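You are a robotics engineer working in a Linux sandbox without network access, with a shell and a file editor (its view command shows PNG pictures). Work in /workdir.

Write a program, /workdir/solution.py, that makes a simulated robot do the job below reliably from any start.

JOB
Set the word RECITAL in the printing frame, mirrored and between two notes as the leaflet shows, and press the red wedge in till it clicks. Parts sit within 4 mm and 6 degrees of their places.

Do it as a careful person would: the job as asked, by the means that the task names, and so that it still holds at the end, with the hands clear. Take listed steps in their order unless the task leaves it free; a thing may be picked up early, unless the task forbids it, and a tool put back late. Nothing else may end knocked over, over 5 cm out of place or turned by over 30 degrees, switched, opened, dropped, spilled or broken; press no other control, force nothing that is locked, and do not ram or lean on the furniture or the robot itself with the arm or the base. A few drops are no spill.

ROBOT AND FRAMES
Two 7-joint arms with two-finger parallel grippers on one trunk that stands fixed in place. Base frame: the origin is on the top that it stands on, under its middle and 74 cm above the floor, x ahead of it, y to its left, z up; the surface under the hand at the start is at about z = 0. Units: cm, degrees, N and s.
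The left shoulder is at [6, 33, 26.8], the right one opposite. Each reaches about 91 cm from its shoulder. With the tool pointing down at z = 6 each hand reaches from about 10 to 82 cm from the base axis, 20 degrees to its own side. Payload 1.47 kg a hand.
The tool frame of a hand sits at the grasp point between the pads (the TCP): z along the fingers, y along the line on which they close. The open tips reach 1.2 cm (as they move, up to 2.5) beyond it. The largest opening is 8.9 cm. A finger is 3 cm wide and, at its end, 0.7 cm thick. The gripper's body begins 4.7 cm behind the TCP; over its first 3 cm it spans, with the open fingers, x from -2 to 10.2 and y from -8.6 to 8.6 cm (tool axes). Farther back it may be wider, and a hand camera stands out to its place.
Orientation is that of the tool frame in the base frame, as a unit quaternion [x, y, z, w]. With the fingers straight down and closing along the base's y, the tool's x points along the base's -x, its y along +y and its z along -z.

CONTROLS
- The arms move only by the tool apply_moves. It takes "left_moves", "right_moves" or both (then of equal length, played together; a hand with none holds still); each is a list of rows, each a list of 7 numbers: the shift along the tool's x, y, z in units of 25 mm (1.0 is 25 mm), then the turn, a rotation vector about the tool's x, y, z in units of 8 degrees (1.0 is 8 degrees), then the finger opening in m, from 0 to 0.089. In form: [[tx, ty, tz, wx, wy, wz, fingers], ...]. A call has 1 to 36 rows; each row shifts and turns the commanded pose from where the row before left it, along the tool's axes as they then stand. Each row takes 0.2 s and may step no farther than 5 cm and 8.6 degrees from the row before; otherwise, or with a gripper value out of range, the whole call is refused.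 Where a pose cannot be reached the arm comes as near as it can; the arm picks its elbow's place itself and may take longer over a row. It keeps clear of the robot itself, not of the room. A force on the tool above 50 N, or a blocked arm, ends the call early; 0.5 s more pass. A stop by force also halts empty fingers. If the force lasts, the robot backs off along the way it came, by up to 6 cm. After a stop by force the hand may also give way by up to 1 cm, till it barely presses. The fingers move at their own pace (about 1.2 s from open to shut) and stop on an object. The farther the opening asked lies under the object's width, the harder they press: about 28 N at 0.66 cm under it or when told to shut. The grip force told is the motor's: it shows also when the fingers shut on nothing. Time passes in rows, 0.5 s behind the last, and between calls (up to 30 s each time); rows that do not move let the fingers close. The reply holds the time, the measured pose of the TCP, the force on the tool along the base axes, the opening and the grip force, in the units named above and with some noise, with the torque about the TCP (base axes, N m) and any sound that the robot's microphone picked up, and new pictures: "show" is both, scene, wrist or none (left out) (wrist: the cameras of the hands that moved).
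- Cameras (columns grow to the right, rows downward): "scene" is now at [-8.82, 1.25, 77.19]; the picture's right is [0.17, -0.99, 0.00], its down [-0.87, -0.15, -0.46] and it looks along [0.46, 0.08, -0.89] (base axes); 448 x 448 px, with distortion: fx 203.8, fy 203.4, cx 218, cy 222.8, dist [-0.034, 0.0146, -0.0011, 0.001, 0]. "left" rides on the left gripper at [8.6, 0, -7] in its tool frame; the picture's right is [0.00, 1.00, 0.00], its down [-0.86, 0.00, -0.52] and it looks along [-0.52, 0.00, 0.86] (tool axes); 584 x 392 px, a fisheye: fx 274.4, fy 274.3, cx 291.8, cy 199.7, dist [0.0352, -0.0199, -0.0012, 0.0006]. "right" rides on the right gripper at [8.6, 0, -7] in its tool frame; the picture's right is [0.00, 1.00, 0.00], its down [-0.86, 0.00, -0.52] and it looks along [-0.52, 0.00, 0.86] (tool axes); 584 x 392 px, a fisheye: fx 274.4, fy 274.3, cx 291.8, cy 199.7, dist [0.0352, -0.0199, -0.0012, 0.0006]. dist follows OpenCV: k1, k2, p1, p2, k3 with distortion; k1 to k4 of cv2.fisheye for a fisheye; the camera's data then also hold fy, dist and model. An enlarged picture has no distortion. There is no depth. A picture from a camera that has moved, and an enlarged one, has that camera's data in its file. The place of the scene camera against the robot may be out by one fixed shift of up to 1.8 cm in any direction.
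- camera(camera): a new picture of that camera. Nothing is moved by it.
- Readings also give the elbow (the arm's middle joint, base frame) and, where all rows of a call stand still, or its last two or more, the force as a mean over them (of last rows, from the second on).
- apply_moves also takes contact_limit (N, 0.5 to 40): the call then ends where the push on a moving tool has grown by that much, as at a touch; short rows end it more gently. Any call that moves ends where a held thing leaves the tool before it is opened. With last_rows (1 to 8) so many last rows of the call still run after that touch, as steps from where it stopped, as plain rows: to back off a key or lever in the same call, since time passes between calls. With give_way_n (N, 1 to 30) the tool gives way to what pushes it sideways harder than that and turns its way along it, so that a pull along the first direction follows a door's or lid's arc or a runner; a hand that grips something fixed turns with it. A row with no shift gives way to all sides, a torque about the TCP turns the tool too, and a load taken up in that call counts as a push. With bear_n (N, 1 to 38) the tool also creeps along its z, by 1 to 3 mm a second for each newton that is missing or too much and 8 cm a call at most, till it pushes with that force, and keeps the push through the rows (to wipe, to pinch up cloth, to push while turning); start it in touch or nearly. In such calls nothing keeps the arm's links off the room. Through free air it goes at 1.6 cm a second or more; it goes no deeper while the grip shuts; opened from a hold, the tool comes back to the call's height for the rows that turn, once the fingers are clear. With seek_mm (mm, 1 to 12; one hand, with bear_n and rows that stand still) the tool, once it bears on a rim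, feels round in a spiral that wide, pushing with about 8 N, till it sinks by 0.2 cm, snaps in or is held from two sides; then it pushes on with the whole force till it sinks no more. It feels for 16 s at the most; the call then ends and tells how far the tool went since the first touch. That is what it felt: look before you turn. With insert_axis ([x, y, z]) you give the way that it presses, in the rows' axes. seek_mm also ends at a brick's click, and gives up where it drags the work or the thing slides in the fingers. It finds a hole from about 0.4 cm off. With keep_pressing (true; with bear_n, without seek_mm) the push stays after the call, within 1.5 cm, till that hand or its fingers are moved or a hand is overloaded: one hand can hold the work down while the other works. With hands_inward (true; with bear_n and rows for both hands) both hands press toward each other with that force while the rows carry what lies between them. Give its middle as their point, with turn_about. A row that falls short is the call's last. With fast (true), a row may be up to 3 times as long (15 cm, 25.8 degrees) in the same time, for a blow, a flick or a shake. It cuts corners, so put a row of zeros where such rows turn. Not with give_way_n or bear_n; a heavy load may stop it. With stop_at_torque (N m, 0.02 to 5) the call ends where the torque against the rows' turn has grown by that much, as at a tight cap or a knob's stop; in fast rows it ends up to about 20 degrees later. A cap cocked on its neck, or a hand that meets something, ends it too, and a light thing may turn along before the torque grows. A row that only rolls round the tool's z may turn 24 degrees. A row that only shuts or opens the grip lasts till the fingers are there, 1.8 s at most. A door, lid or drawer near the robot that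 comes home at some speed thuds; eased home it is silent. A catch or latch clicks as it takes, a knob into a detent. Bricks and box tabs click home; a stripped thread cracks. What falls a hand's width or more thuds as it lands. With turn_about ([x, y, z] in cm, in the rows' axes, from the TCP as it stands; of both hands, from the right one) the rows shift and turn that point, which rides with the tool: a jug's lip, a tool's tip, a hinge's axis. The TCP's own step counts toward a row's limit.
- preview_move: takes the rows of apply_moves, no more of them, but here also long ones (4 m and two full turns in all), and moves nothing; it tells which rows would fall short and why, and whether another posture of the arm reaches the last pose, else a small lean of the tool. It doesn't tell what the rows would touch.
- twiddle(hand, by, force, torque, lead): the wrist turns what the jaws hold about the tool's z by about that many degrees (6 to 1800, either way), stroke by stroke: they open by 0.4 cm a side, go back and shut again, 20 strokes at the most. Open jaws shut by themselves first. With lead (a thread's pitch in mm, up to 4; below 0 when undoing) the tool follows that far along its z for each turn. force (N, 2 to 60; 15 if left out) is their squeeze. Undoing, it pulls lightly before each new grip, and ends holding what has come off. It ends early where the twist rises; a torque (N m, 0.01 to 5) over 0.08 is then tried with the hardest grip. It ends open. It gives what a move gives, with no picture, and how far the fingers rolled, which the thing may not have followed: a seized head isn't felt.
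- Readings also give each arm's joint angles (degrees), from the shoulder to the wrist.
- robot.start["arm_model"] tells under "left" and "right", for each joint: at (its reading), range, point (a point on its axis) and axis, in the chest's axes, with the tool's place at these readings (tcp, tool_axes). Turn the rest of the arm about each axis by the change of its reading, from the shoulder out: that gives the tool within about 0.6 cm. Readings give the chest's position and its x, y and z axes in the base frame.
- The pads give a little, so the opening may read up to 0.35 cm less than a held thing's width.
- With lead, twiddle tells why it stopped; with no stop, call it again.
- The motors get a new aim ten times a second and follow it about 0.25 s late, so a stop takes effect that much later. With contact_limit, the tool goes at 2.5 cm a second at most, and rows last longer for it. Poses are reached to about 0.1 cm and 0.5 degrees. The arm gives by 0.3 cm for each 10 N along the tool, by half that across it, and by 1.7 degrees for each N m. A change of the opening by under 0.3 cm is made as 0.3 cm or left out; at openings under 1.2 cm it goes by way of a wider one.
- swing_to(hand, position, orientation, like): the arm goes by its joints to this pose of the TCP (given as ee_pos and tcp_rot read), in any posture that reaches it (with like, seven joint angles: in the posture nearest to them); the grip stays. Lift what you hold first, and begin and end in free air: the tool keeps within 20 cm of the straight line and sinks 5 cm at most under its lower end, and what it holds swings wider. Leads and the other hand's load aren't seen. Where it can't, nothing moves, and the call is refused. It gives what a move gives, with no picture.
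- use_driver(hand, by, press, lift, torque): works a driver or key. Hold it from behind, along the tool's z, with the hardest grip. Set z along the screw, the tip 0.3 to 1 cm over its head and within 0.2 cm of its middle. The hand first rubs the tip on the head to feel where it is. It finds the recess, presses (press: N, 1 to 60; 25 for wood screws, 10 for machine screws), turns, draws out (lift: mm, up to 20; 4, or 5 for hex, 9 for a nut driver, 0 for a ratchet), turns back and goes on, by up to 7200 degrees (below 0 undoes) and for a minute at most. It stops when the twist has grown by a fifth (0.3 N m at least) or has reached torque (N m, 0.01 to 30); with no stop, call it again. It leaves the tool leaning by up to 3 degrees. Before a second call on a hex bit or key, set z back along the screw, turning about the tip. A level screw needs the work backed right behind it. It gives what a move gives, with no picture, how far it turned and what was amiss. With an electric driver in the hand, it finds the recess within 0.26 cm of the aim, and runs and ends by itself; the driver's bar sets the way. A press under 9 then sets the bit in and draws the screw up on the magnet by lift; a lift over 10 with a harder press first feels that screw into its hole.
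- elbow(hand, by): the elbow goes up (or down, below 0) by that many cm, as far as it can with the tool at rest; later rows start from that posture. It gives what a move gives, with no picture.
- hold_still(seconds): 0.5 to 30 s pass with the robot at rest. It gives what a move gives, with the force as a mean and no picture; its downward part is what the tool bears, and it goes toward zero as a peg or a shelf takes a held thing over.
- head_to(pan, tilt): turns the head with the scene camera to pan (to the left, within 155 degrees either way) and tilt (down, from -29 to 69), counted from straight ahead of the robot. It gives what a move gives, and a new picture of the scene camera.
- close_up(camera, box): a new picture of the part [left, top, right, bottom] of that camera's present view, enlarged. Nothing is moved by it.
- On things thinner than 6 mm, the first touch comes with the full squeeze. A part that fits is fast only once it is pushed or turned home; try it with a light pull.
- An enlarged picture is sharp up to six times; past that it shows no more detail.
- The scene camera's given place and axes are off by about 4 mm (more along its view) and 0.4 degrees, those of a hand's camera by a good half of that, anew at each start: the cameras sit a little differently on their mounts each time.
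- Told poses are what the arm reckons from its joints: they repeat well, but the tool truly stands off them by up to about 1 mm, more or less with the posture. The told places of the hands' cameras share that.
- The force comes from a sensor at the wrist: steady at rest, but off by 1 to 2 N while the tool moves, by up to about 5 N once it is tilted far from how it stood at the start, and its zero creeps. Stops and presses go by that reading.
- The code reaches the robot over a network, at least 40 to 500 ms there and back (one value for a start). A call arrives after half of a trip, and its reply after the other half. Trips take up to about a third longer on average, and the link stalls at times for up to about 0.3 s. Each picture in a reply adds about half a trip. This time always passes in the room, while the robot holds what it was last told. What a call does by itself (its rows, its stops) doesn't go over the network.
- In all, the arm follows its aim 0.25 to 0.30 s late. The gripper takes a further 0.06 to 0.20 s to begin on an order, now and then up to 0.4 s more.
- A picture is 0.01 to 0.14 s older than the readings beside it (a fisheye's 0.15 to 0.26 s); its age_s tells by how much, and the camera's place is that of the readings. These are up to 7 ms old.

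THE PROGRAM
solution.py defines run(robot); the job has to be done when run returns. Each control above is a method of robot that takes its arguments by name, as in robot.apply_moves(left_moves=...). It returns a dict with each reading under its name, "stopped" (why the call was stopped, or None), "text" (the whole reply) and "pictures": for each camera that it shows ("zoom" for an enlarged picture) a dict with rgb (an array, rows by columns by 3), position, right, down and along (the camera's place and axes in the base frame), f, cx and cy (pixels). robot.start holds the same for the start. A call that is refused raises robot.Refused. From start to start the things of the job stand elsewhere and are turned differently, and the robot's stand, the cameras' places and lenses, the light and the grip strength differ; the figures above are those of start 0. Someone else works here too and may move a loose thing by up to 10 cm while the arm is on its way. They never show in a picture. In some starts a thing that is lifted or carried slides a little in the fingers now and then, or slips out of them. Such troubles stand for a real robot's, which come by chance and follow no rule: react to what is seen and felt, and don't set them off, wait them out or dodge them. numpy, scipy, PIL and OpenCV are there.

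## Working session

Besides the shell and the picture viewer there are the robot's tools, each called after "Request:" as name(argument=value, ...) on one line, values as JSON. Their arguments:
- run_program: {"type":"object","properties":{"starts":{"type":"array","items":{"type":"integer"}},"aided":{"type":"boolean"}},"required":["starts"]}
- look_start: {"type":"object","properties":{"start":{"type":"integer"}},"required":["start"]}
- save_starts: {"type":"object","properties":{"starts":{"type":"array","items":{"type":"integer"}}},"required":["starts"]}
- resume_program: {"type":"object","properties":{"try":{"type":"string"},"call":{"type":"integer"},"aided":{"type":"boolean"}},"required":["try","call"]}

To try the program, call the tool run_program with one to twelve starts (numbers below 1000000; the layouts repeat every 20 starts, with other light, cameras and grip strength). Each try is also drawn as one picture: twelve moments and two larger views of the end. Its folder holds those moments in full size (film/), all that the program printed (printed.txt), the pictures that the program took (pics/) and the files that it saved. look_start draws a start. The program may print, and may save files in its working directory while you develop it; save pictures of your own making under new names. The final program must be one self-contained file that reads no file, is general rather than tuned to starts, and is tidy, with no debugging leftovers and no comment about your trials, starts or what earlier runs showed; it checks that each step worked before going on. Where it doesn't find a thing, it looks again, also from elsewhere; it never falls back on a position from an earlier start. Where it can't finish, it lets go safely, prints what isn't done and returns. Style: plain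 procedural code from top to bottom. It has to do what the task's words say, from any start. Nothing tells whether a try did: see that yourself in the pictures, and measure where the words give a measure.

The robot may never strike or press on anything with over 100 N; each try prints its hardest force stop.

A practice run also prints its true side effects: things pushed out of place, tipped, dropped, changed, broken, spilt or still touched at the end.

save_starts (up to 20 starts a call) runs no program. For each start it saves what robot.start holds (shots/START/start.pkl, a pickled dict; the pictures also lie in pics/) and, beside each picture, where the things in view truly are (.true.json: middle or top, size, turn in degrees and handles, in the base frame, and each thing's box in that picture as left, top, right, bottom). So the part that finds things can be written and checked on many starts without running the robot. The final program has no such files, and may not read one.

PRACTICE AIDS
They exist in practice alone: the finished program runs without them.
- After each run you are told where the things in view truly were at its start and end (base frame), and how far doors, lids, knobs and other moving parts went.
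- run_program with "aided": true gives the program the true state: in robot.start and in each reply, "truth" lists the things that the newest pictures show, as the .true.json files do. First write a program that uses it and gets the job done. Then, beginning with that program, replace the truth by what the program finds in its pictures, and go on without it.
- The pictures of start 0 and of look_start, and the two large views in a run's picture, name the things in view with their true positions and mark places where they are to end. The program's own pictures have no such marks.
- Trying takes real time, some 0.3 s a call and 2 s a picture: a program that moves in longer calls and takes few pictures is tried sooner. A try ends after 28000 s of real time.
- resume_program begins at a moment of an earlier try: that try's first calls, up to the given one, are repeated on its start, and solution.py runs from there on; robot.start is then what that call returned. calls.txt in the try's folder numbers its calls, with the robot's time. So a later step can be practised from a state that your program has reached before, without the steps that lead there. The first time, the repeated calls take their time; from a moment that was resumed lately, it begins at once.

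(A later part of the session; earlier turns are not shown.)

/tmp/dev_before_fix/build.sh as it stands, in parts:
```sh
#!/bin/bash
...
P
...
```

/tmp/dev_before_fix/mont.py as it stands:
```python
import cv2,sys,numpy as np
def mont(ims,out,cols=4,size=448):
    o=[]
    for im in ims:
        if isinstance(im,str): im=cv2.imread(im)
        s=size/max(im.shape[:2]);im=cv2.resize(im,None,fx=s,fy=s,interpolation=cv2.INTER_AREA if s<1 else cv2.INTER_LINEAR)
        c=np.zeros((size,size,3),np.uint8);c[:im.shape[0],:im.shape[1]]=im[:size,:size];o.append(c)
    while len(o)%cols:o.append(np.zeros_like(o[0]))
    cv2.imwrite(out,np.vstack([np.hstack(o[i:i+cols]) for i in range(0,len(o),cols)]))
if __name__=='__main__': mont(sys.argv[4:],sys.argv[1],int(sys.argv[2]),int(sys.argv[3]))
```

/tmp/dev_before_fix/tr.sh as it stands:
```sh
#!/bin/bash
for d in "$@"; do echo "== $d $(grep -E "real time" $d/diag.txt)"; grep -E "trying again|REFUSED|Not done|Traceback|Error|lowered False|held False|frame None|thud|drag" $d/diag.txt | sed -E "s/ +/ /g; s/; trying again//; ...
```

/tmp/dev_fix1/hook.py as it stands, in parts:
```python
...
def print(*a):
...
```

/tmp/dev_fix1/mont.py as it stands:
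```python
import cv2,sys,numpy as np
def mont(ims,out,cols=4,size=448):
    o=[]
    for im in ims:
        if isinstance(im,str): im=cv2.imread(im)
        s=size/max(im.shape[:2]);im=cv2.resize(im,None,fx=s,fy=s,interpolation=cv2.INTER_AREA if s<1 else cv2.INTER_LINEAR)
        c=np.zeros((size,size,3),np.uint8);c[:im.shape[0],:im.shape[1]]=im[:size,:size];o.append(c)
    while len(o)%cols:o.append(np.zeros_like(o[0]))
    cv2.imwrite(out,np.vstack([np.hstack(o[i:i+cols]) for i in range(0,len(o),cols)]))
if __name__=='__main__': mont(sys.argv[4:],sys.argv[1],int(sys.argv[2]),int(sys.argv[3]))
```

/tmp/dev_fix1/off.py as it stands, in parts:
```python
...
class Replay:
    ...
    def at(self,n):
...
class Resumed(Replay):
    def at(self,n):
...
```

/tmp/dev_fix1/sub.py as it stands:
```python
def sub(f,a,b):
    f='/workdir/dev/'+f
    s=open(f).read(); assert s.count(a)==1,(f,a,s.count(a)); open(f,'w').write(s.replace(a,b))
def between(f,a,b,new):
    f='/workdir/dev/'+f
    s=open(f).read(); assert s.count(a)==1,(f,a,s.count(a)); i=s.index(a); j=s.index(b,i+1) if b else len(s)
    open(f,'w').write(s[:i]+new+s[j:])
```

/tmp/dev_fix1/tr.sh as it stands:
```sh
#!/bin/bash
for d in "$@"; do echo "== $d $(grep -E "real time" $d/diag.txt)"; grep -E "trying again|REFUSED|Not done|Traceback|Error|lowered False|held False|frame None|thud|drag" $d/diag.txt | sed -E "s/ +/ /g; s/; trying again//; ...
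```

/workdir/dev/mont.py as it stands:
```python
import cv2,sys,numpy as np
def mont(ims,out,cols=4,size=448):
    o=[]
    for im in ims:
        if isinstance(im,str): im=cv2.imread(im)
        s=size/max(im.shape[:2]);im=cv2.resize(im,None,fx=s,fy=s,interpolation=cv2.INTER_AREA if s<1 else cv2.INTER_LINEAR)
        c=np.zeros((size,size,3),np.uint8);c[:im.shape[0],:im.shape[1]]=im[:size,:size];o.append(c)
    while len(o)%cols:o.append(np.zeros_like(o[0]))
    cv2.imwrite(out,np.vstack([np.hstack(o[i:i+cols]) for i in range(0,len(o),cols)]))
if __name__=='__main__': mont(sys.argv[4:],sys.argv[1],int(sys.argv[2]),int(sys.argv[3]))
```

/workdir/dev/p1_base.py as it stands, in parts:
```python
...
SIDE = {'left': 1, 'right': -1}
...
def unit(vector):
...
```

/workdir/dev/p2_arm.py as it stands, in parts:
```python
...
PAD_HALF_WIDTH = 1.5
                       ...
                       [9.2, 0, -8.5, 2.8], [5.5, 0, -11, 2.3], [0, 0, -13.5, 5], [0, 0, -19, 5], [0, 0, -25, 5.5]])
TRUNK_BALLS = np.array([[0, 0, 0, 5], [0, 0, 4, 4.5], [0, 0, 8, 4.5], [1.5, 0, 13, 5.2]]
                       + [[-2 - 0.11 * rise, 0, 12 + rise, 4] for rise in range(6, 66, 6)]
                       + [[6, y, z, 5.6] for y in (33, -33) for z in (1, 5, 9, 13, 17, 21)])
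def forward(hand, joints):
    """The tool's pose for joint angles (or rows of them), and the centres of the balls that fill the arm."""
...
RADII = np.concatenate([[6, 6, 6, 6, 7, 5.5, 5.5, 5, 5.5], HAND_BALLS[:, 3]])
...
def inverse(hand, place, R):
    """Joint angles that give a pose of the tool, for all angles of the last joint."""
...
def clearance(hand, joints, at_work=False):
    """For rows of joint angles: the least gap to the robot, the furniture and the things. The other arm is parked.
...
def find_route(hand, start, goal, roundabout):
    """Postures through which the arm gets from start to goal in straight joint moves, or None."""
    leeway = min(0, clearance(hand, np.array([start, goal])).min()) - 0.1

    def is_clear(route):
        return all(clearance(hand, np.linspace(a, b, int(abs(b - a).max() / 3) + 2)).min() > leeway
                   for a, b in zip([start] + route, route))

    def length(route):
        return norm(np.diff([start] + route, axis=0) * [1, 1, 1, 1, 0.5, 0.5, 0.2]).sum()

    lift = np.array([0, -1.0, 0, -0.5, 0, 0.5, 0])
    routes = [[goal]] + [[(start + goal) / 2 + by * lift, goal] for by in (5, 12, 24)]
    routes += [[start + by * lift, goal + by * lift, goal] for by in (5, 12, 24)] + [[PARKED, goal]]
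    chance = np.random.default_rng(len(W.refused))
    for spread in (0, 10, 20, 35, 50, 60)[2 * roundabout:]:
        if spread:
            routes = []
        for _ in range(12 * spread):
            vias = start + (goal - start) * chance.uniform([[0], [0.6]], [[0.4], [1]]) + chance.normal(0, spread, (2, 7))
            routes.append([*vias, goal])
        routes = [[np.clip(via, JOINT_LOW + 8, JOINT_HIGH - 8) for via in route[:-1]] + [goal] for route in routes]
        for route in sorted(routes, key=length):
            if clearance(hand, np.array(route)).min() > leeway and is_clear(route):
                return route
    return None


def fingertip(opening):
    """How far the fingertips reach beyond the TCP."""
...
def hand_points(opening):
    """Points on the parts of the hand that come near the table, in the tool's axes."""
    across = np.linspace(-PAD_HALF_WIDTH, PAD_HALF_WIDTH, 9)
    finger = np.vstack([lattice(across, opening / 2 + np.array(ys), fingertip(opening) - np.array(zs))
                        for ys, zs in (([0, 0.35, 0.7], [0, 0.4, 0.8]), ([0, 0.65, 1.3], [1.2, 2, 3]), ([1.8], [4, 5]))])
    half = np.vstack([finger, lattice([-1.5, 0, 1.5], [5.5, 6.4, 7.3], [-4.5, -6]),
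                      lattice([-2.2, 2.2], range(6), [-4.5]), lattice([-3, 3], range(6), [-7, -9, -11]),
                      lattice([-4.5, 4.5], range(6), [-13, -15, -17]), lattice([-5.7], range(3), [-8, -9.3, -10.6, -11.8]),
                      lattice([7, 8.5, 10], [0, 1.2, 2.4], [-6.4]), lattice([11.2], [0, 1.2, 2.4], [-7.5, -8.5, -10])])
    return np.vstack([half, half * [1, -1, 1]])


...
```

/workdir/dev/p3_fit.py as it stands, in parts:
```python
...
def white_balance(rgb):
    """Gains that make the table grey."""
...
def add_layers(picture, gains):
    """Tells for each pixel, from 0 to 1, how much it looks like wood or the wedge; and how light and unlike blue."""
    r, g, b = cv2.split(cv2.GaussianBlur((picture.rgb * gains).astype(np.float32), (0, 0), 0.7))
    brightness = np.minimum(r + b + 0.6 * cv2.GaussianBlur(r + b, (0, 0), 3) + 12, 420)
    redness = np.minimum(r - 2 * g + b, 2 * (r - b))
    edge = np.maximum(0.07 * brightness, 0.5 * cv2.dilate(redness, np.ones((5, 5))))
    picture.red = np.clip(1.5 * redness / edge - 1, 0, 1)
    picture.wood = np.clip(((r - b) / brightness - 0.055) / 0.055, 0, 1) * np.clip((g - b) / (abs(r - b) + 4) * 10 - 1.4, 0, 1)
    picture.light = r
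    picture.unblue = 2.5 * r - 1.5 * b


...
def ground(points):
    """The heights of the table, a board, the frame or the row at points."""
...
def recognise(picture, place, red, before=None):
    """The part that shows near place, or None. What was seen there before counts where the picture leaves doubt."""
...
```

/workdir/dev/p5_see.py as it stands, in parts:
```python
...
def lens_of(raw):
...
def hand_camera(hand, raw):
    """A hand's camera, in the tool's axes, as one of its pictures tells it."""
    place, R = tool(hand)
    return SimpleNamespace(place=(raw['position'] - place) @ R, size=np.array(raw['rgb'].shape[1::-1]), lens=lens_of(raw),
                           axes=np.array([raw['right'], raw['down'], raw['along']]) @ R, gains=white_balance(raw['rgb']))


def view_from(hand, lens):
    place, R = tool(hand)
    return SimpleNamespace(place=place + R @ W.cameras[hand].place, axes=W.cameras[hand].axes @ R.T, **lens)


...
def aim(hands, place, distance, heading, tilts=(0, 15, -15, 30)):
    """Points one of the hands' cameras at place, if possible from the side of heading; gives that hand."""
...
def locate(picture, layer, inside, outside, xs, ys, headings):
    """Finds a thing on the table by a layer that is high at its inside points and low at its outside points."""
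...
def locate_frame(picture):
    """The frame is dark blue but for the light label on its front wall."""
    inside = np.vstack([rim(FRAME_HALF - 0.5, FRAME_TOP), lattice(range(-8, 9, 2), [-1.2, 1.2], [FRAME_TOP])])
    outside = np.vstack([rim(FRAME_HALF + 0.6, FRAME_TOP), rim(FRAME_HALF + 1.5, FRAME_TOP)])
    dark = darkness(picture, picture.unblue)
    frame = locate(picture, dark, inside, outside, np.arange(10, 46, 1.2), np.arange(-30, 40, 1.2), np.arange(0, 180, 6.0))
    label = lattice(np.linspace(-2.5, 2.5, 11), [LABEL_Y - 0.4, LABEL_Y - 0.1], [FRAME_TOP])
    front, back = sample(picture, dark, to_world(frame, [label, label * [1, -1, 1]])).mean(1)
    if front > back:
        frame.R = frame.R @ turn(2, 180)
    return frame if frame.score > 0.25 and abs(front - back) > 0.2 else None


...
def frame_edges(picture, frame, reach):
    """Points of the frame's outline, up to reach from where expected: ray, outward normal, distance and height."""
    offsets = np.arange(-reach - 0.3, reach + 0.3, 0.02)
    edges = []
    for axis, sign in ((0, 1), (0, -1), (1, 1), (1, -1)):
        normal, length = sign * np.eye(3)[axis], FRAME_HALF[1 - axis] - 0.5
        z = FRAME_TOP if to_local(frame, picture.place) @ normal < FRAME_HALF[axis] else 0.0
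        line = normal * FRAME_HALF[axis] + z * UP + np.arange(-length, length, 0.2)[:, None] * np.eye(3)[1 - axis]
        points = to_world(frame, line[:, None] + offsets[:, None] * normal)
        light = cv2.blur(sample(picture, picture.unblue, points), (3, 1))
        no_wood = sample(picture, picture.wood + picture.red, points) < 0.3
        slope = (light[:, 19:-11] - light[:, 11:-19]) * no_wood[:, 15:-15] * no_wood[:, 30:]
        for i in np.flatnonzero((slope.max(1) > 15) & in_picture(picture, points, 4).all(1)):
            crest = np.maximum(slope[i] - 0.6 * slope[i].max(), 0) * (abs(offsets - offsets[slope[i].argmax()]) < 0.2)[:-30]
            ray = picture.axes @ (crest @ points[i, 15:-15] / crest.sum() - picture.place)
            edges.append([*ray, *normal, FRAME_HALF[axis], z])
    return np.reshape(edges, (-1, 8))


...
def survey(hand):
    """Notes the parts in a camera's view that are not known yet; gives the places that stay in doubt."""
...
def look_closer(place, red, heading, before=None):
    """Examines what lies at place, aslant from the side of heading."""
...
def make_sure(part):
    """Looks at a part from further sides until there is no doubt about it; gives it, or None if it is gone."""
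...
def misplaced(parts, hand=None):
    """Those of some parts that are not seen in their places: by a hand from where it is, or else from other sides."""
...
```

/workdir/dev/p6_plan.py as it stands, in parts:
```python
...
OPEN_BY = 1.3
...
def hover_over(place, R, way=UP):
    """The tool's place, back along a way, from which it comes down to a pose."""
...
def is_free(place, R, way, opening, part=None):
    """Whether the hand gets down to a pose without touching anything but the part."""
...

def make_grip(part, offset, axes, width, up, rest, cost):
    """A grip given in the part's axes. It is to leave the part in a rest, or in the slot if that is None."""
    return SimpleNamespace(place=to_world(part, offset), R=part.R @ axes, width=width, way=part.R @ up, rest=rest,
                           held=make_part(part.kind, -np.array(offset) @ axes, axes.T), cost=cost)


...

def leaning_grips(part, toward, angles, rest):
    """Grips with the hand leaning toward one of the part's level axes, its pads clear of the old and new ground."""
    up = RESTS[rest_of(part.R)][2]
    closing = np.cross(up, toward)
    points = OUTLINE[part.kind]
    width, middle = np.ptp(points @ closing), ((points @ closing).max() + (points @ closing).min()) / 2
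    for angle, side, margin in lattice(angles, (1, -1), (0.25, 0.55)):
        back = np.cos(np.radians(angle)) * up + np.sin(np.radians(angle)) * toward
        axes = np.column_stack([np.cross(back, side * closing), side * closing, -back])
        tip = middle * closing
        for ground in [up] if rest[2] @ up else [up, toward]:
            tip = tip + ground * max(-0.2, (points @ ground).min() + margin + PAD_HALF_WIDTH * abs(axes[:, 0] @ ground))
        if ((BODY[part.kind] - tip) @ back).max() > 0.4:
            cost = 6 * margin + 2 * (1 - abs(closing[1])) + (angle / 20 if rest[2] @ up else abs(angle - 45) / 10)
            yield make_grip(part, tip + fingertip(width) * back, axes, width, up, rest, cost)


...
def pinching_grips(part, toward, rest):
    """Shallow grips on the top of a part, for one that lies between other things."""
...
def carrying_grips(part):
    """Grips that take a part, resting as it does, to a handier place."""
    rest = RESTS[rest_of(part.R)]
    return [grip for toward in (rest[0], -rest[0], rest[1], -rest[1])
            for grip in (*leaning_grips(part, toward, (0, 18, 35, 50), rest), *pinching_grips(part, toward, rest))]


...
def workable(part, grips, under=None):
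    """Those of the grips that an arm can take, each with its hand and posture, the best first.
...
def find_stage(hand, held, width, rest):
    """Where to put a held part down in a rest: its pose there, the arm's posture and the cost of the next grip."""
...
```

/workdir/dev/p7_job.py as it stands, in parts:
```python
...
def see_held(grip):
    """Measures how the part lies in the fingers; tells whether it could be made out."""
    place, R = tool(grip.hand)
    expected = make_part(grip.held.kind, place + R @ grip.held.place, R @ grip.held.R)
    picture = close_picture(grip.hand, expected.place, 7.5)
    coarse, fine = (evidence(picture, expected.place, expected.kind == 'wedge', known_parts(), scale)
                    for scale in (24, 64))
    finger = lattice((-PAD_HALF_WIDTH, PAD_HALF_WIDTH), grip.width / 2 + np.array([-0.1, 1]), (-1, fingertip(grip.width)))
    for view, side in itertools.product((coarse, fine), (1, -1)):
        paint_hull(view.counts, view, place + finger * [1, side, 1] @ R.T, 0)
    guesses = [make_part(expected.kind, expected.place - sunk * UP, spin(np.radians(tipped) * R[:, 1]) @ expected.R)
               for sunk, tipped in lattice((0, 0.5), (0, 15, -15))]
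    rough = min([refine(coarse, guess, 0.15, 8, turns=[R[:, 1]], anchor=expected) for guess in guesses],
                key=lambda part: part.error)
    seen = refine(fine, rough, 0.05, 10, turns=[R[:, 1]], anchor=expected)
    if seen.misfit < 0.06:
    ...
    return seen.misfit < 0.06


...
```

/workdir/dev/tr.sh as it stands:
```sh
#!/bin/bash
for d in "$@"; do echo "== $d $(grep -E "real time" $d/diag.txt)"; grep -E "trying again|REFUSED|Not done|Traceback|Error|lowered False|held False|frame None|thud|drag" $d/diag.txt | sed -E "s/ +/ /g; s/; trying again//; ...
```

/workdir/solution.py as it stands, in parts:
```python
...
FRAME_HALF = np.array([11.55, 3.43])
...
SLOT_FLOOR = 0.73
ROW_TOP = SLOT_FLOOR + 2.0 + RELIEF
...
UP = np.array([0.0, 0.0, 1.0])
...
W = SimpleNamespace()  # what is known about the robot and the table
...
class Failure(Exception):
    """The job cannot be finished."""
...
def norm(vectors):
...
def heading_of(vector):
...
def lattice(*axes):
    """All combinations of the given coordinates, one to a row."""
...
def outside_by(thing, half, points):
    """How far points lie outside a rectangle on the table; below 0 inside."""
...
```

Request:
resume_program(try="021_start41", call=328, aided=true)

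```text
start 41: the program ran to its end; ended at 1181 s after 281 calls; force stops 0; side effects: none; picture: runs/022_start41/film.png
truly, at the start (base frame, cm): printing frame middle [16.5, -8.5, 0.8], turned -82.0 degrees; music note block middle [26.5, 25.0, 1.8], turned -15.0 degrees; letter l block middle [22.0, -33.4, 1.8], turned 176.0 degrees; letter a block middle [35.1, 23.6, 1.6], turned 113.0 degrees; letter t block middle [3.0, 21.2, 1.2], turned -172.0 degrees; letter i block middle [30.7, 5.1, 1.2], turned 83.0 degrees; letter c block middle [30.7, -32.5, 1.8], turned 109.0 degrees; letter e block middle [29.2, -44.0, 1.8], turned -173.0 degrees; letter r block middle [19.5, 23.4, 1.8], turned -74.0 degrees; music note block middle [30.7, -26.9, 1.8], turned -109.0 degrees; red locking wedge middle [15.8, -25.4, 1.4], turned 79.0 degrees; type setting leaflet middle [52.6, -21.8, 13.3], turned -87.0 degrees; blue paint bottle middle [58.0, 18.1, 7.8], turned -68.0 degrees; orange jotter middle [51.5, -66.5, 1.8], turned -95.0 degrees; black jotter middle [51.5, -66.5, 0.6], turned -87.0 degrees; second type board middle [23.9, -34.9, 0.3], turned -94.0 degrees
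truly, at the end (base frame, cm): printing frame middle [16.5, -8.5, 0.8], turned -82.0 degrees; music note block middle [18.0, -16.1, 1.9], turned -82.0 degrees; letter l block middle [16.0, -0.9, 1.9], turned -82.0 degrees; letter a block middle [16.3, -3.2, 1.9], turned -82.0 degrees; letter t block middle [16.7, -5.9, 1.9], turned -82.0 degrees; letter i block middle [16.9, -7.8, 1.9], turned -82.0 degrees; letter c block middle [17.2, -9.5, 1.9], turned -82.0 degrees; letter e block middle [17.4, -11.7, 1.9], turned -82.0 degrees; letter r block middle [17.7, -14.0, 1.9], turned -82.0 degrees; music note block middle [15.7, 1.0, 1.9], turned -82.0 degrees; red locking wedge middle [18.3, -17.9, 2.4], turned -82.0 degrees; type setting leaflet middle [52.6, -21.8, 13.3], turned -87.0 degrees
Done: the row is set and the wedge has clicked.
```

```bash
cd /workdir; cat > /tmp/a.py <<'P'
exec(open('/workdir/dev/off.py').read())
r=Replay(21,'41')
hand,pic=r.at(365)
part=recognise(pic,np.array([7.2,-5.64,1.8]),False)
for pl in ([7.6,-1.3],[5,5],[3,-8]):
    part.place[:2]=pl;print(pl)
    plans=workable(part,carrying_grips(part))
    print([(p.hand,round(p.cost,1)) for p in plans][:8])
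    for p in plans[:3]:
        st=find_stage(p.hand,p.held,p.width,p.rest);print('   ',p.R[:,2],p.R[:,0],st and (st.part.place,st.onward))
    rows=[]
    for g in carrying_grips(part):
        if not is_free(g.place,g.R,g.way,g.width+OPEN_BY,part): continue
        for h in SIDE:
            q=inverse(h,g.place,g.R);q2=inverse(h,hover_over(g.place,g.R,g.way),g.R)
            if len(q) and len(q2):
                c=clearance(h,q,True);c2=clearance(h,q2)
                b=forward(h,q[c.argmax()])[2];d=cdist(b,TRUNK_BALLS[:,:3])-TRUNK_BALLS[:,3]-RADII[:,None];d[:4]=9
                b2=forward(h,q2[c2.argmax()])[2];d2=cdist(b2,TRUNK_BALLS[:,:3])-TRUNK_BALLS[:,3]-RADII[:,None];d2[:4]=9
                rows.append((min(c.max(),c2.max()),h,c.max(),c2.max(),g.R[:,2],np.unravel_index(d.argmin(),d.shape),np.unravel_index(d2.argmin(),d2.shape),d2.min()))
    for x in sorted(rows,key=lambda x:-x[0])[:3]: print('  ',x[1],'%.2f %.2f'%x[2:4],x[4],[int(v) for v in x[5]+x[6]],x[7])
P
python3 /tmp/a.py
```

```text
[7.6, -1.3]
[]
   right 0.23 -0.00 [-0.52 -0.24 -0.82] [9, 0, 12, 3] -0.0016480509593570503
   right 0.21 -0.00 [-0.52 -0.24 -0.82] [9, 0, 12, 3] -0.0016480509593570503
   left 0.23 -0.00 [-0.52 -0.24 -0.82] [9, 0, 12, 3] -0.001648050959370373
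[5, 5]
[]
   left -0.40 0.16 [-0.52 -0.24 -0.82] [9, 0, 9, 2] 0.16068800442152664
   right -0.40 0.16 [-0.52 -0.24 -0.82] [9, 0, 9, 2] 0.16068800442154174
   right -0.42 0.16 [-0.52 -0.24 -0.82] [9, 0, 9, 2] 0.16068800442154085
[3, -8]
[]
   right 0.02 -0.01 [ 0.69  0.33 -0.64] [12, 1, 12, 3] -0.014332635776336033
   right 0.01 -0.01 [ 0.69  0.33 -0.64] [12, 1, 12, 3] -0.014332635776336033
   left -0.17 0.67 [-0.13  0.28 -0.95] [17, 3, 12, 3] 1.837911705906115
```

```bash
cd /workdir; python3 - <<'P'
import sys; sys.path.insert(0,'/workdir/dev')
from sub import *
sub('p2_arm.py','[[0, 0, 0, 5], [0, 0, 4, 4.5], [0, 0, 8, 4.5], [1.5, 0, 13, 5.2]]','[[0, 0, 3.5, 4.6], [0, 0, 8, 4.6], [1.5, 0, 13, 5.3]]')
sub('p6_plan.py','''def leaning_grips(part, toward, angles, rest):
    """Grips with the hand leaning toward one of the part's level axes, its pads clear of the old and new ground."""
''','''def leaning_grips(part, toward, angles, rest, slant=0.0):
    """Grips with the hand leaning toward one of the part's level axes, its pads clear of the old and new ground.

    With a slant the hand also comes down from that side.
    """
''')
sub('p6_plan.py','axes, width, up, rest, cost)\n\n\ndef ends','axes, width, unit(up + slant * toward), rest, cost + 6 * slant)\n\n\ndef ends')
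sub('p6_plan.py','''    return [grip for toward in (rest[0], -rest[0], rest[1], -rest[1])
            for grip in (*leaning_grips(part, toward, (0, 18, 35, 50), rest), *pinching_grips(part, toward, rest))]
''','''    grips = []
    for toward in (rest[0], -rest[0], rest[1], -rest[1]):
        grips += leaning_grips(part, toward, (0, 18, 35, 50), rest)
        grips += leaning_grips(part, toward, (35, 50), rest, slant=0.5)
        grips += pinching_grips(part, toward, rest)
    return grips
''')
P
python3 /tmp/a.py | grep -v "^   [rl]"; python3 dev/mc.py 1 150 | tail -8
```

```text
[7.6, -1.3]
[('left', np.float64(12.3)), ('right', np.float64(12.8)), ('right', np.float64(13.3)), ('left', np.float64(14.1)), ('left', np.float64(14.6)), ('right', np.float64(14.6)), ('right', np.float64(14.9)), ('right', np.float64(15.5))]
    [-0.24  0.52 -0.82] [ 0.35 -0.74 -0.57] (array([38.  , 18.56,  0.6 ]), np.float64(8.95065714378183))
    [-0.52 -0.24 -0.82] [ 0.74  0.35 -0.57] (array([ 30.  , -19.44,   0.6 ]), np.float64(9.384588323486305))
    [-0.69 -0.33 -0.64] [-0.58 -0.27  0.77] (array([ 30.  , -19.44,   0.6 ]), np.float64(9.562437545157875))
[5, 5]
[('right', np.float64(11.2)), ('right', np.float64(13.0)), ('right', np.float64(13.4)), ('left', np.float64(14.4)), ('right', np.float64(15.3)), ('right', np.float64(15.8)), ('left', np.float64(16.0)), ('left', np.float64(16.3))]
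    [-0.52 -0.24 -0.82] [ 0.74  0.35 -0.57] (array([ 30.  , -19.44,   0.6 ]), np.float64(9.384588323486305))
    [-0.52 -0.24 -0.82] [ 0.74  0.35 -0.57] (array([ 30.  , -19.44,   0.6 ]), np.float64(9.384588323486305))
    [-0.52 -0.24 -0.82] [ 0.74  0.35 -0.57] (array([ 30.  , -19.44,   0.6 ]), np.float64(9.384588323486305))
[3, -8]
[]
layout 19 wedge [12.14 18.65  0.8 ] rest 2 frame 0.0 leaflet 25.2 parts 99.0 8.1s ('right', array([2.23, 2.01, 0.  ]))
layout 19 A [ 9.52 26.26  1.7 ] rest 3 frame 8.8 leaflet 27.1 parts 17.5 16.2s None
layout 0 T [24.59 26.98  1.9 ] rest 5 frame 7.5 leaflet 16.9 parts 3.7 2.9s ('right', array([-3.86,  4.6 ,  0.  ]))
3 of 150
```

```bash
cd /workdir; cat runs/01[3-9]*/diag.txt runs/02*/diag.txt | grep "text:" | sed -E 's/^\[[0-9 ]+\] +text: //; s/[0-9.]+/N/g' | cut -c1-110 | sort | uniq -c | sort -rn | head; for d in runs/01[789]*/ runs/02*/; do [ -f $d/diag.txt ] && echo "$d presses: $(grep -c ' press ' $d/diag.txt) $(grep -B1 -E 'click|snap' $d/diag.txt | grep -v Done | grep -v 'Not done' | head -1 | cut -c1-90)"; done
```

```text
     21 heard: snap
      1 right hand out of reach, approached as far as the arm can: row N (row N: the arm would meet the robot's body; 
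runs/017_start10/ presses: 14 [386 560]   press [19.52, -1.79, 6.55] [-6.3, -3.6, 22.7]
runs/017_start19/ presses: 16 [393 616]   press [13.54, 12.41, 6.52] [-0.4, -4.6, 24.7]
runs/017_start3/ presses: 18 [454 687]   press [33.49, 0.14, 6.56] [-4.6, 5.0, 29.4]
runs/017_start6/ presses: 11 [497 809]   press [22.41, 4.05, 6.53] [-1.8, 3.5, 17.3]
runs/018_start11/ presses: 14 [359 575]   press [32.2, 4.61, 6.56] [-2.4, -4.2, 22.5]
runs/018_start12/ presses: 14 [425 625]   press [14.55, -1.61, 6.5] [0.0, 2.5, 22.9]
runs/018_start13/ presses: 13 [366 518]   press [33.46, -7.38, 6.57] [-2.6, 2.8, 17.6]
runs/018_start14/ presses: 13 [408 591]   press [13.87, -13.68, 6.55] [-2.0, 4.3, 20.3]
runs/018_start16/ presses: 20 [392 620]   press [26.9, -11.79, 6.53] [-0.8, 2.5, 30.7]
runs/018_start17/ presses: 15 [405 594]   press [34.59, -4.18, 6.58] [-2.3, 4.4, 24.3]
runs/018_start18/ presses: 13 [639 876]   press [17.06, 7.37, 6.52] [-3.5, 5.3, 24.5]
runs/018_start28/ presses: 19 [442 741]   press [26.88, 9.47, 6.53] [-1.6, -5.5, 30.4]
runs/019_start41/ presses: 0 [676 1403] setting the I: it is not where it was seen; trying again
runs/019_start42/ presses: 0 [748 1483] examine l [24.15 -3.22  2.99] d12 -> T [24.44 -3.31  2.03] yaw 179.9 rest 1 lea
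runs/019_start44/ presses: 0 [716 1152] examine r [36.77 -3.33  4.34] d12 -> F [37.15 -3.04  5.21] yaw -40.8 rest 3 lea
runs/019_start46/ presses: 11 [837 1333]   press [22.57, 4.21, 6.56] [-0.9, -3.4, 15.0]
runs/019_start51/ presses: 0 [468 780]   stopped apply_moves in row 9 (left hand):  was asked; the c [38.05, 24.71, 4.3
runs/019_start53/ presses: 21 [976 1536]   press [33.47, -7.29, 6.5] [-2.3, 1.3, 32.2]
runs/020_start51/ presses: 13 [806 1183]   press [32.17, 4.5, 6.53] [-2.2, -3.3, 19.9]
runs/021_start41/ presses: 0 [459 855] setting the I: it is not where it was seen; trying again
runs/021_start42/ presses: 15 [1165 2252]   press [21.4, -3.25, 6.55] [-3.5, 7.9, 29.9]
runs/021_start44/ presses: 18 [837 1311]   press [21.53, -14.33, 6.53] [-0.8, 5.2, 26.7]
runs/021_start45/ presses: 14 [986 1597]   press [25.79, 3.84, 6.53] [-4.9, 5.0, 23.8]
runs/021_start47/ presses: 13 [967 1493]   press [35.06, -8.57, 6.58] [-1.8, 4.0, 18.3]
runs/021_start49/ presses: 12 [853 1299]   press [23.68, -8.98, 6.51] [-2.8, 5.0, 17.3]
runs/022_start41/ presses: 13 [592 1157]   press [18.24, -17.87, 6.57] [-0.1, 2.6, 19.8]
```

```bash
cd /workdir; grep -l "out of reach" runs/*/diag.txt; python3 - <<'P'
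import sys; sys.path.insert(0,'/workdir/dev')
from sub import *
between('p5_see.py','def find(kind):',None,'''def loose_parts(kind):
    return [part for part in W.loose if part.kind == kind]


def look_around(kind, area, heading):
    """Surveys an area, and looks closer at what stays in doubt there until a part of a kind is known."""
    try:
        doubtful = survey(aim(SIDE, area, 38, heading))
    except Trouble:
        return
    for place, red in doubtful:
        if not loose_parts(kind) and red == (kind == 'wedge') and norm(place - area) < 25:
            look_closer(place, red, heading + 90)
    for part in W.loose:
        if not loose_parts(kind) and kind != 'wedge' and norm(part.place - area) < 25:
            make_sure(part)


def look_on_row(kind):
    """Looks for a part that has fallen on top of the row, where it covers a set one."""
    for covered in misplaced(W.row):
        if not loose_parts(kind):
            look_closer(covered.place + (ROW_TOP - SLOT_FLOOR) * UP, kind == 'wedge', heading_of(W.frame.R[:, 1]))


def find(kind):
    """A loose part of a kind. Looks where one was lost; if none is known, on the row and all over the table."""
    areas = [np.array([x, W.middle + y, 0.0]) for x in (32, 12) for y in (0, 25, -25, 42, -42)]
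    lost_at = W.last_seen
    if lost_at is not None:
        areas = [lost_at * [1, 1, 0]] * 2 + sorted(areas, key=lambda area: norm(area - lost_at))
    for number, area in enumerate(areas * 2):
        if number == 2 and not loose_parts(kind):
            look_on_row(kind)
        if not loose_parts(kind) or number == 0 and lost_at is not None:
            look_around(kind, area, 180 + 135 * number)
    W.last_seen = None
    if not loose_parts(kind):
        raise Failure(f'the {kind} was not found')
    return max(reversed(loose_parts(kind)), key=lambda part: (outside_by(W.frame, FRAME_HALF, part.place) < 0, part.sure))
''')
P
dev/build.sh; awk 'length>120' solution.py | wc -l; awk 'length>120 {print FILENAME": "FNR": "length}' dev/p[0-9]_*.py; python3 -m pyflakes solution.py 2>&1 | head
```

```text
runs/020_start51/diag.txt
1658 solution.py
11
dev/p2_arm.py: 138: 121
dev/p2_arm.py: 156: 121
dev/p2_arm.py: 159: 123
dev/p3_fit.py: 42: 127
dev/p5_see.py: 17: 122
dev/p5_see.py: 18: 121
dev/p5_see.py: 96: 123
dev/p5_see.py: 139: 124
dev/p5_see.py: 353: 122
dev/p6_plan.py: 79: 128
dev/p7_job.py: 116: 122
python3.13: No module named pyflakes
```

```bash
cd /workdir; grep -B6 -A5 "out of reach" runs/020_start51/diag.txt | sed -E 's/array//g; s/ +/ /g' | cut -c1-260; dev/tr.sh runs/021_start4[4579] runs/020*
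```

```text
[134 188] examine r [ 8.89 -25.31 1.3 ] d12 -> A [ 8.95 -25.32 1.15] yaw 176.3 rest 5 lean 0.0 misfit 0.000 lead 0.00 TRUE [8.9, -25.2, 1.2] yaw -4.0 tilt 180
[137 190] examine r [ 8.95 -25.32 1.3 ] d12 -> A [ 8.95 -25.32 1.15] yaw 176.3 rest 5 lean 0.0 misfit 0.000 lead 0.00 TRUE [8.9, -25.2, 1.2] yaw -4.0 tilt 180
[140 194] examine r [ 8.95 -25.32 1.3 ] d12 -> A [ 8.89 -25.32 1.15] yaw 176.1 rest 5 lean 0.0 misfit 0.000 lead 0.00 TRUE [8.9, -25.2, 1.2] yaw -4.0 tilt 180
[140 194] plan None A ('right', 'rest3', 'cost 13.7 tilt -35', ([ 60., -37., 22., 170., 7., 80., -15.]))
[144 198] examine r [ 8.89 -25.32 1.3 ] d9 -> A [ 8.92 -25.25 1.15] yaw -3.7 rest 5 lean 0.0 misfit 0.001 lead 0.01 TRUE [8.9, -25.2, 1.2] yaw -4.0 tilt 180
[144 198] plan right A ('right', 'rest4', 'cost 13.1 tilt -35', ([ 60., -37., 22., 169., 6., 80., -15.]))
[149 206] text: right hand out of reach, approached as far as the arm can: row 2 (row 2: the arm would meet the robot's body; short by 0.6 cm and 0.0 degrees)
[156 216] stopped apply_moves in row 10 (right hand): was asked; the [36.94, -12.92, 3.11] [-0.5, 0.2, 0.4]
[158 222] plan None A ('right', 'rest0', 'cost 9.6 tilt -30', ([ 32., 1., 20., 139., -34., 58., -45.]))
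[162 227] examine r [ 36. -11.32 1.7 ] d9 -> A [ 36.06 -11.34 1.7 ] yaw 30.3 rest 4 lean 0.0 misfit 0.004 lead 2.23 TRUE [36.0, -11.3, 1.7] yaw 30.0 tilt 90
[162 227] plan right A ('right', 'rest0', 'cost 8.9 tilt -30', ([ 12., 1., 40., 139., -34., 58., -45.]))
[174 246] stopped apply_moves in row 9 (right hand): was asked; the [36.96, -13.03, 2.55] [-0.6, -0.2, 0.8]
== runs/021_start44 [854 1325] real time 1006
      1 [128 200] A: FORCED DROP
      1 [191 308] T: FORCED DROP
      1 [267 427] I: the fingers did not close on it
      1 [290 465] I: FORCED DROP
      1 [408 657] C: FORCED DROP
      1 [456 727] E: FORCED DROP
      1 [555 878] R: FORCED DROP
      1 [597 938] note: FORCED DROP
      1 [744 1178] wedge: FORCED DROP
== runs/021_start45 [1007 1620] real time 1237
      1 [157 244] A: FORCED DROP
      3 [158 244] REFUSED  [ 63.87 -6.96 27.68 119.38 3.51 66.82 -90. ]
      3 [243 390] REFUSED  [ 75.2 15.93 9.98 124.93 56.39 32.22 75. ]
      1 [249 398] T: the arm found no way
      1 [293 469] T: FORCED DROP
      1 [413 673] I: FORCED DROP
      1 [487 794] C: FORCED DROP
      1 [607 988] E: FORCED DROP
      1 [673 1095] R: FORCED DROP
      1 [794 1291] note: FORCED DROP
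      1 [883 1442] wedge: FORCED DROP
== runs/021_start47 [986 1510] real time 1139
      1 [66 100] note: DROP
      1 [185 286] note: it has slipped out
      1 [254 396] A: FORCED DROP
      3 [267 416] REFUSED  [ 62.99 10. 25.44 122.48 -5.71 48.61 105. ]
      1 [306 481] A: the fingers did not close on it
      1 [325 509] A: DROP
      1 [383 600] T: FORCED DROP
      1 [498 776] I: FORCED DROP
      1 [533 830] I: it met something on its way down
      1 [601 939] C: FORCED DROP
      1 [646 1006] E: FORCED DROP
      1 [689 1076] E: it has slipped out
      1 [740 1155] R: FORCED DROP
      1 [825 1288] note: FORCED DROP
      1 [895 1394] wedge: FORCED DROP
== runs/021_start49 [869 1311] real time 991
      1 [137 200] A: FORCED DROP
      1 [210 318] A: the fingers met something
      1 [309 476] T: FORCED DROP
      1 [372 576] I: FORCED DROP
      1 [385 593] REFUSED  [ 33.21 10.42 10.28 127.75 -39.94 54.43 -54. ]
      1 [443 688] C: FORCED DROP
      1 [508 787] E: FORCED DROP
      1 [580 891] R: FORCED DROP
      1 [674 1033] note: FORCED DROP
      1 [767 1181] wedge: FORCED DROP
== runs/020_start51 [822 1196] real time 948
      1 [117 169] A: FORCED DROP
      1 [118 169] REFUSED  [ 78.74 -2.02 5.34 115.53 0.2 66.48 -96. ]
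      1 [217 314] T: FORCED DROP
      1 [286 421] I: FORCED DROP
      1 [359 531] C: the fingers did not close on it
      1 [376 557] C: FORCED DROP
      1 [471 701] E: FORCED DROP
      1 [569 850] R: FORCED DROP
      1 [636 947] note: FORCED DROP
      1 [737 1098] wedge: FORCED DROP
```

```bash
cd /workdir; python3 - <<'P'
import sys; sys.path.insert(0,'/workdir/dev')
from sub import *
sub('p2_arm.py','''            vias = start + (goal - start) * chance.uniform([[0], [0.6]], [[0.4], [1]]) + chance.normal(0, spread, (2, 7))
            routes.append([*vias, goal])
''','''            on_the_way = start + (goal - start) * chance.uniform([[0], [0.6]], [[0.4], [1]])
            routes.append([*(on_the_way + chance.normal(0, spread, (2, 7))), goal])
''')
between('p2_arm.py','''    finger = np.vstack([lattice(across''','''    return np.vstack([half, half''','''    layers = (([0, 0.35, 0.7], [0, 0.4, 0.8]), ([0, 0.65, 1.3], [1.2, 2, 3]), ([1.8], [4, 5]))
    finger = [lattice(across, opening / 2 + np.array(ys), fingertip(opening) - np.array(zs)) for ys, zs in layers]
    linkage = [lattice([-1.5, 0, 1.5], [5.5, 6.4, 7.3], [-4.5, -6])]
    body = [lattice([-2.2, 2.2], range(6), [-4.5]), lattice([-3, 3], range(6), [-7, -9, -11]),
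            lattice([-4.5, 4.5], range(6), [-13, -15, -17]), lattice([-5.7], range(3), [-8, -9.3, -10.6, -11.8])]
    camera = [lattice([7, 8.5, 10], [0, 1.2, 2.4], [-6.4]), lattice([11.2], [0, 1.2, 2.4], [-7.5, -8.5, -10])]
    half = np.vstack(finger + linkage + body + camera)
''')
sub('p3_fit.py','''    picture.wood = np.clip(((r - b) / brightness - 0.055) / 0.055, 0, 1) * np.clip((g - b) / (abs(r - b) + 4) * 10 - 1.4, 0, 1)
''','''    warm = np.clip(((r - b) / brightness - 0.055) / 0.055, 0, 1)
    picture.wood = warm * np.clip((g - b) / (abs(r - b) + 4) * 10 - 1.4, 0, 1)
''')
between('p5_see.py','''    return SimpleNamespace(place=(raw['position']''','\n\ndef view_from','''    return SimpleNamespace(place=(raw['position'] - place) @ R,
                           axes=np.array([raw['right'], raw['down'], raw['along']]) @ R,
                           size=np.array(raw['rgb'].shape[1::-1]), lens=lens_of(raw), gains=white_balance(raw['rgb']))
''')
sub('p5_see.py','''    frame = locate(picture, dark, inside, outside, np.arange(10, 46, 1.2), np.arange(-30, 40, 1.2), np.arange(0, 180, 6.0))
''','''    frame = locate(picture, dark, inside, outside,
                   np.arange(10, 46, 1.2), np.arange(-30, 40, 1.2), np.arange(0, 180, 6.0))
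''')
sub('p5_see.py','''            crest = np.maximum(slope[i] - 0.6 * slope[i].max(), 0) * (abs(offsets - offsets[slope[i].argmax()]) < 0.2)[:-30]
''','''            near_peak = abs(offsets[:-30] - offsets[slope[i].argmax()]) < 0.2
            crest = np.maximum(slope[i] - 0.6 * slope[i].max(), 0) * near_peak
''')
sub('p5_see.py','''    return max(reversed(loose_parts(kind)), key=lambda part: (outside_by(W.frame, FRAME_HALF, part.place) < 0, part.sure))
''','''    return max(reversed(loose_parts(kind)),
               key=lambda part: (outside_by(W.frame, FRAME_HALF, part.place) < 0, part.sure))
''')
sub('p6_plan.py','''            yield make_grip(part, tip + fingertip(width) * back, axes, width, unit(up + slant * toward), rest, cost + 6 * slant)
''','''            way = unit(up + slant * toward)
            yield make_grip(part, tip + fingertip(width) * back, axes, width, way, rest, cost + 6 * slant)
''')
sub('p6_plan.py','def make_grip(part, offset, axes, width, up, rest, cost):','def make_grip(part, offset, axes, width, way, rest, cost):')
sub('p6_plan.py','way=part.R @ up, rest=rest','way=part.R @ way, rest=rest')
sub('p7_job.py','''    finger = lattice((-PAD_HALF_WIDTH, PAD_HALF_WIDTH), grip.width / 2 + np.array([-0.1, 1]), (-1, fingertip(grip.width)))
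''','''    finger = lattice((-PAD_HALF_WIDTH, PAD_HALF_WIDTH), grip.width / 2 + np.array([-0.1, 1]),
                     (-1, fingertip(grip.width)))
''')
P
dev/build.sh; awk 'length>120 {print FILENAME": "FNR": "length}' dev/p[0-9]_*.py
python3 - <<'P'
import ast,re
s=open('/workdir/solution.py').read();t=ast.parse(s)
names=[n.name for n in t.body if isinstance(n,(ast.FunctionDef,ast.ClassDef))]+[x.id for n in t.body if isinstance(n,ast.Assign) for tg in n.targets for x in ast.walk(tg) if isinstance(x,ast.Name)]+[a.asname or a.name for n in t.body if isinstance(n,(ast.Import,ast.ImportFrom)) for a in n.names]
print('unused',[n for n in names if len(re.findall(r'\b'+n+r'\b',s))<2])
import builtins
defined=set(names)|set(dir(builtins))
for f in [n for n in t.body if isinstance(n,ast.FunctionDef)]:
    loc={x.id for x in ast.walk(f) if isinstance(x,ast.Name) and isinstance(x.ctx,ast.Store)}|{a.arg for x in ast.walk(f) if isinstance(x,ast.arguments) for a in x.args+x.kwonlyargs+[y for y in (x.vararg,x.kwarg) if y]}|{x.name for x in ast.walk(f) if isinstance(x,(ast.FunctionDef,ast.ExceptHandler))}
    und={x.id for x in ast.walk(f) if isinstance(x,ast.Name) and isinstance(x.ctx,ast.Load)}-loc-defined
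    unused={x.id for x in ast.walk(f) if isinstance(x,ast.Name) and isinstance(x.ctx,ast.Store)}-{x.id for x in ast.walk(f) if isinstance(x,ast.Name) and isinstance(x.ctx,ast.Load)}-{'_'}
    if und or unused: print(f.name,und,unused)
P
python3 dev/t2.py 5 | cut -c1-120 | tail -3
```

```text
1666 solution.py
unused ['run']
   R 0.0s [29.  18.1]  | r set c9.6 tilt0 q[  49   25   18  104  -10   51 -105] r1 slot [ 60  -5   1 143   0  41   6] r1
   note 0.0s [ 29.3 -34.8]  | r set c14.0 tilt0 q[-26 -46  24 172  22  53 129] r1 slot [ 72  -1 -10 139   0  41   6] r1
   wedge 0.4s [ 22.3 -34.2]  | r flip c6.5 tilt-35 q[-17 -19  -7 159  12  72  18] r1 stage [ 32.  -18.3   1.7] r1 | l se
```

Request:
run_program(starts=[100,101])

```text
start 100: the program ran to its end; ended at 605 s after 373 calls; force stops 0; side effects: none; picture: runs/023_start100/film.png
truly, at the start (base frame, cm): printing frame middle [22.4, 5.3, 0.8], turned -110.0 degrees; music note block middle [36.5, 28.7, 1.8], turned 112.0 degrees; letter l block middle [18.5, -11.8, 1.8], turned 85.0 degrees; letter a block middle [37.9, 22.9, 1.8], turned -45.0 degrees; letter t block middle [19.8, 36.3, 1.8], turned -158.0 degrees; letter i block middle [38.3, 37.4, 1.8], turned 124.0 degrees; letter c block middle [40.0, -18.3, 1.7], turned 78.0 degrees; letter e block middle [20.0, -20.8, 1.8], turned 111.0 degrees; letter r block middle [21.9, 24.4, 1.8], turned -119.0 degrees; music note block middle [28.7, -16.3, 1.8], turned 73.0 degrees; red locking wedge middle [26.9, -23.8, 1.4], turned 180.0 degrees; type setting leaflet middle [54.9, -4.9, 13.3], turned -91.0 degrees; letter f block middle [28.3, 26.0, 1.8], turned -97.0 degrees; second type board middle [28.5, -20.5, 0.3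], turned -90.0 degrees; first type board middle [28.8, 30.0, 0.3], turned -97.0 degrees; blue paint bottle middle [63.0, 33.1, 7.8], turned -68.0 degrees
truly, at the end (base frame, cm): printing frame middle [22.4, 5.3, 0.8], turned -110.0 degrees; music note block middle [26.2, 14.1, 1.9], turned -110.0 degrees; letter l block middle [25.6, 12.3, 1.9], turned -110.0 degrees; letter a block middle [24.7, 10.1, 1.9], turned -110.0 degrees; letter t block middle [23.8, 7.6, 1.9], turned -110.0 degrees; letter i block middle [23.2, 5.8, 1.9], turned 70.0 degrees; letter c block middle [22.5, 4.1, 1.9], turned -110.0 degrees; letter e block middle [21.8, 2.1, 1.9], turned -110.0 degrees; letter r block middle [20.9, -0.1, 1.9], turned -110.0 degrees; music note block middle [20.2, -2.0, 1.9], turned -111.0 degrees; red locking wedge middle [19.6, -3.8, 2.4], turned -111.0 degrees
Done: the row is set and the wedge has clicked.

start 101: the program ran to its end; ended at 596 s after 414 calls; force stops 0; side effects: none; picture: runs/023_start101/film.png
truly, at the start (base frame, cm): printing frame middle [16.5, -8.5, 0.8], turned -83.0 degrees; music note block middle [26.5, 25.0, 1.8], turned -15.0 degrees; letter l block middle [22.0, -33.5, 1.8], turned 176.0 degrees; letter a block middle [35.2, 23.6, 1.6], turned 113.0 degrees; letter t block middle [3.0, 21.2, 1.2], turned -172.0 degrees; letter i block middle [30.7, 5.0, 1.2], turned 83.0 degrees; letter c block middle [30.7, -32.5, 1.8], turned 109.0 degrees; letter e block middle [29.2, -44.0, 1.8], turned -173.0 degrees; letter r block middle [19.5, 23.4, 1.8], turned -74.0 degrees; music note block middle [30.7, -26.9, 1.8], turned -109.0 degrees; red locking wedge middle [15.8, -25.5, 1.4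], turned 79.0 degrees; orange jotter middle [51.5, -66.5, 1.8], turned -95.0 degrees; black jotter middle [51.5, -66.5, 0.6], turned -87.0 degrees; type setting leaflet middle [52.6, -21.8, 13.3], turned -87.0 degrees; blue paint bottle middle [58.0, 18.1, 7.8], turned -68.0 degrees; second type board middle [23.9, -34.9, 0.3], turned -94.0 degrees
truly, at the end (base frame, cm): printing frame middle [16.5, -8.5, 0.8], turned -82.0 degrees; music note block middle [18.0, -16.1, 1.9], turned -82.0 degrees; letter l block middle [16.0, -0.9, 1.9], turned -82.0 degrees; letter a block middle [16.3, -3.3, 1.9], turned -82.0 degrees; letter t block middle [16.7, -5.9, 1.9], turned -82.0 degrees; letter i block middle [16.9, -7.8, 1.9], turned 98.0 degrees; letter c block middle [17.2, -9.5, 1.9], turned -82.0 degrees; letter e block middle [17.5, -11.7, 1.9], turned -82.0 degrees; letter r block middle [17.8, -14.0, 1.9], turned -82.0 degrees; music note block middle [15.7, 1.0, 1.9], turned -82.0 degrees; red locking wedge middle [18.3, -17.9, 2.4], turned -82.0 degrees; type setting leaflet middle [52.6, -21.8, 13.3], turned -87.0 degrees
Done: the row is set and the wedge has clicked.
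```

View /workdir/runs/023_start100/film.png

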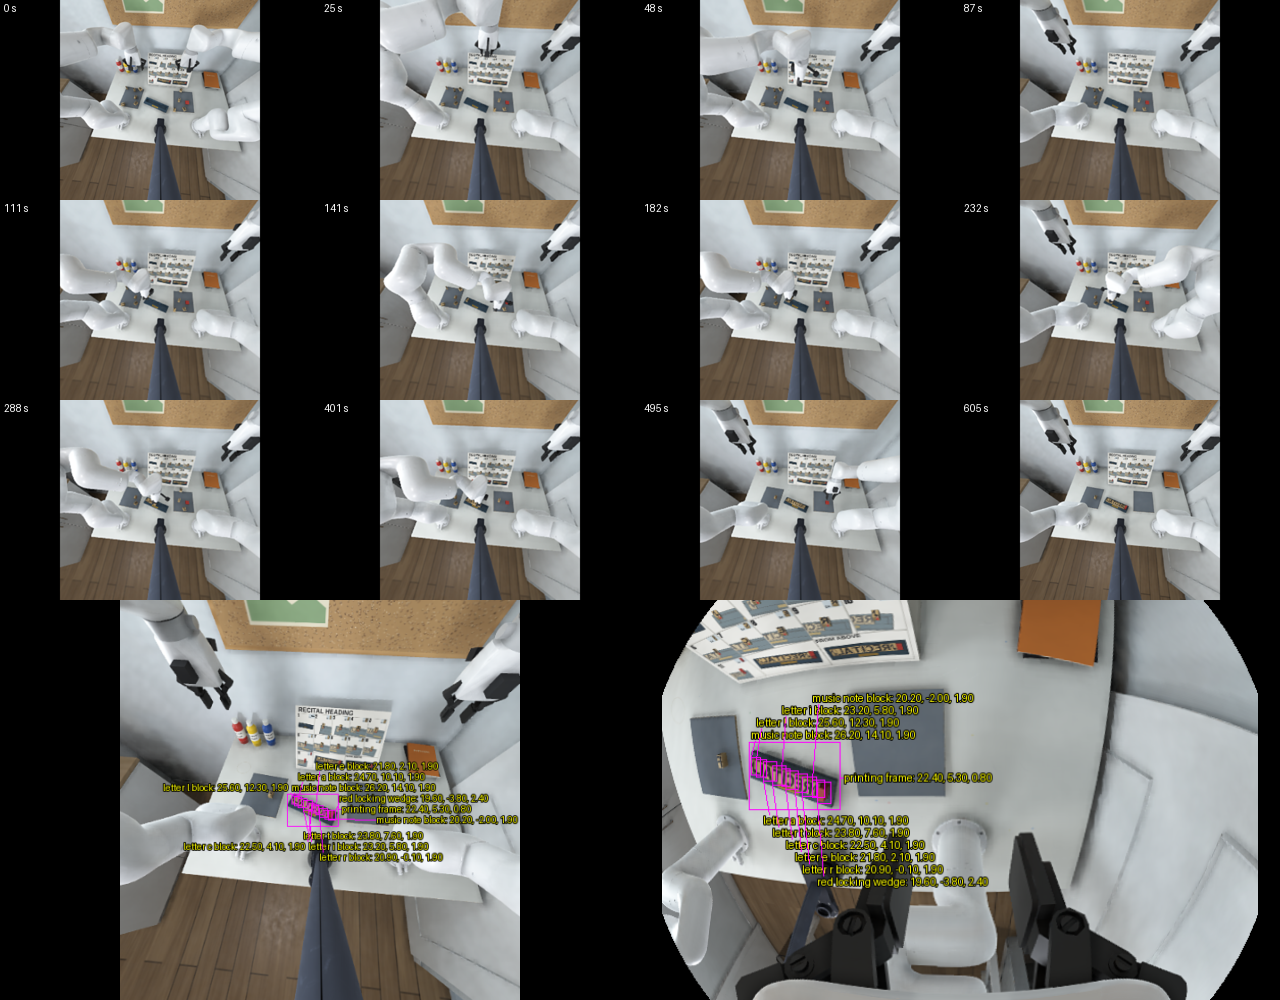

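```bash
cd /workdir; ls runs/023_start100 runs/023_start100/film; cp solution.py /tmp/final_v1.py; md5sum solution.py
```

```text
runs/023_start100:
calls.txt
film
film.png
pics
printed.txt
solution.py

runs/023_start100/film:
00_0s.png
01_25s.png
02_48s.png
03_87s.png
04_111s.png
05_141s.png
06_182s.png
07_232s.png
08_288s.png
09_401s.png
10_495s.png
11_605s.png
3477710c409a0d55ed15e5ba2d5d677d  solution.py
```

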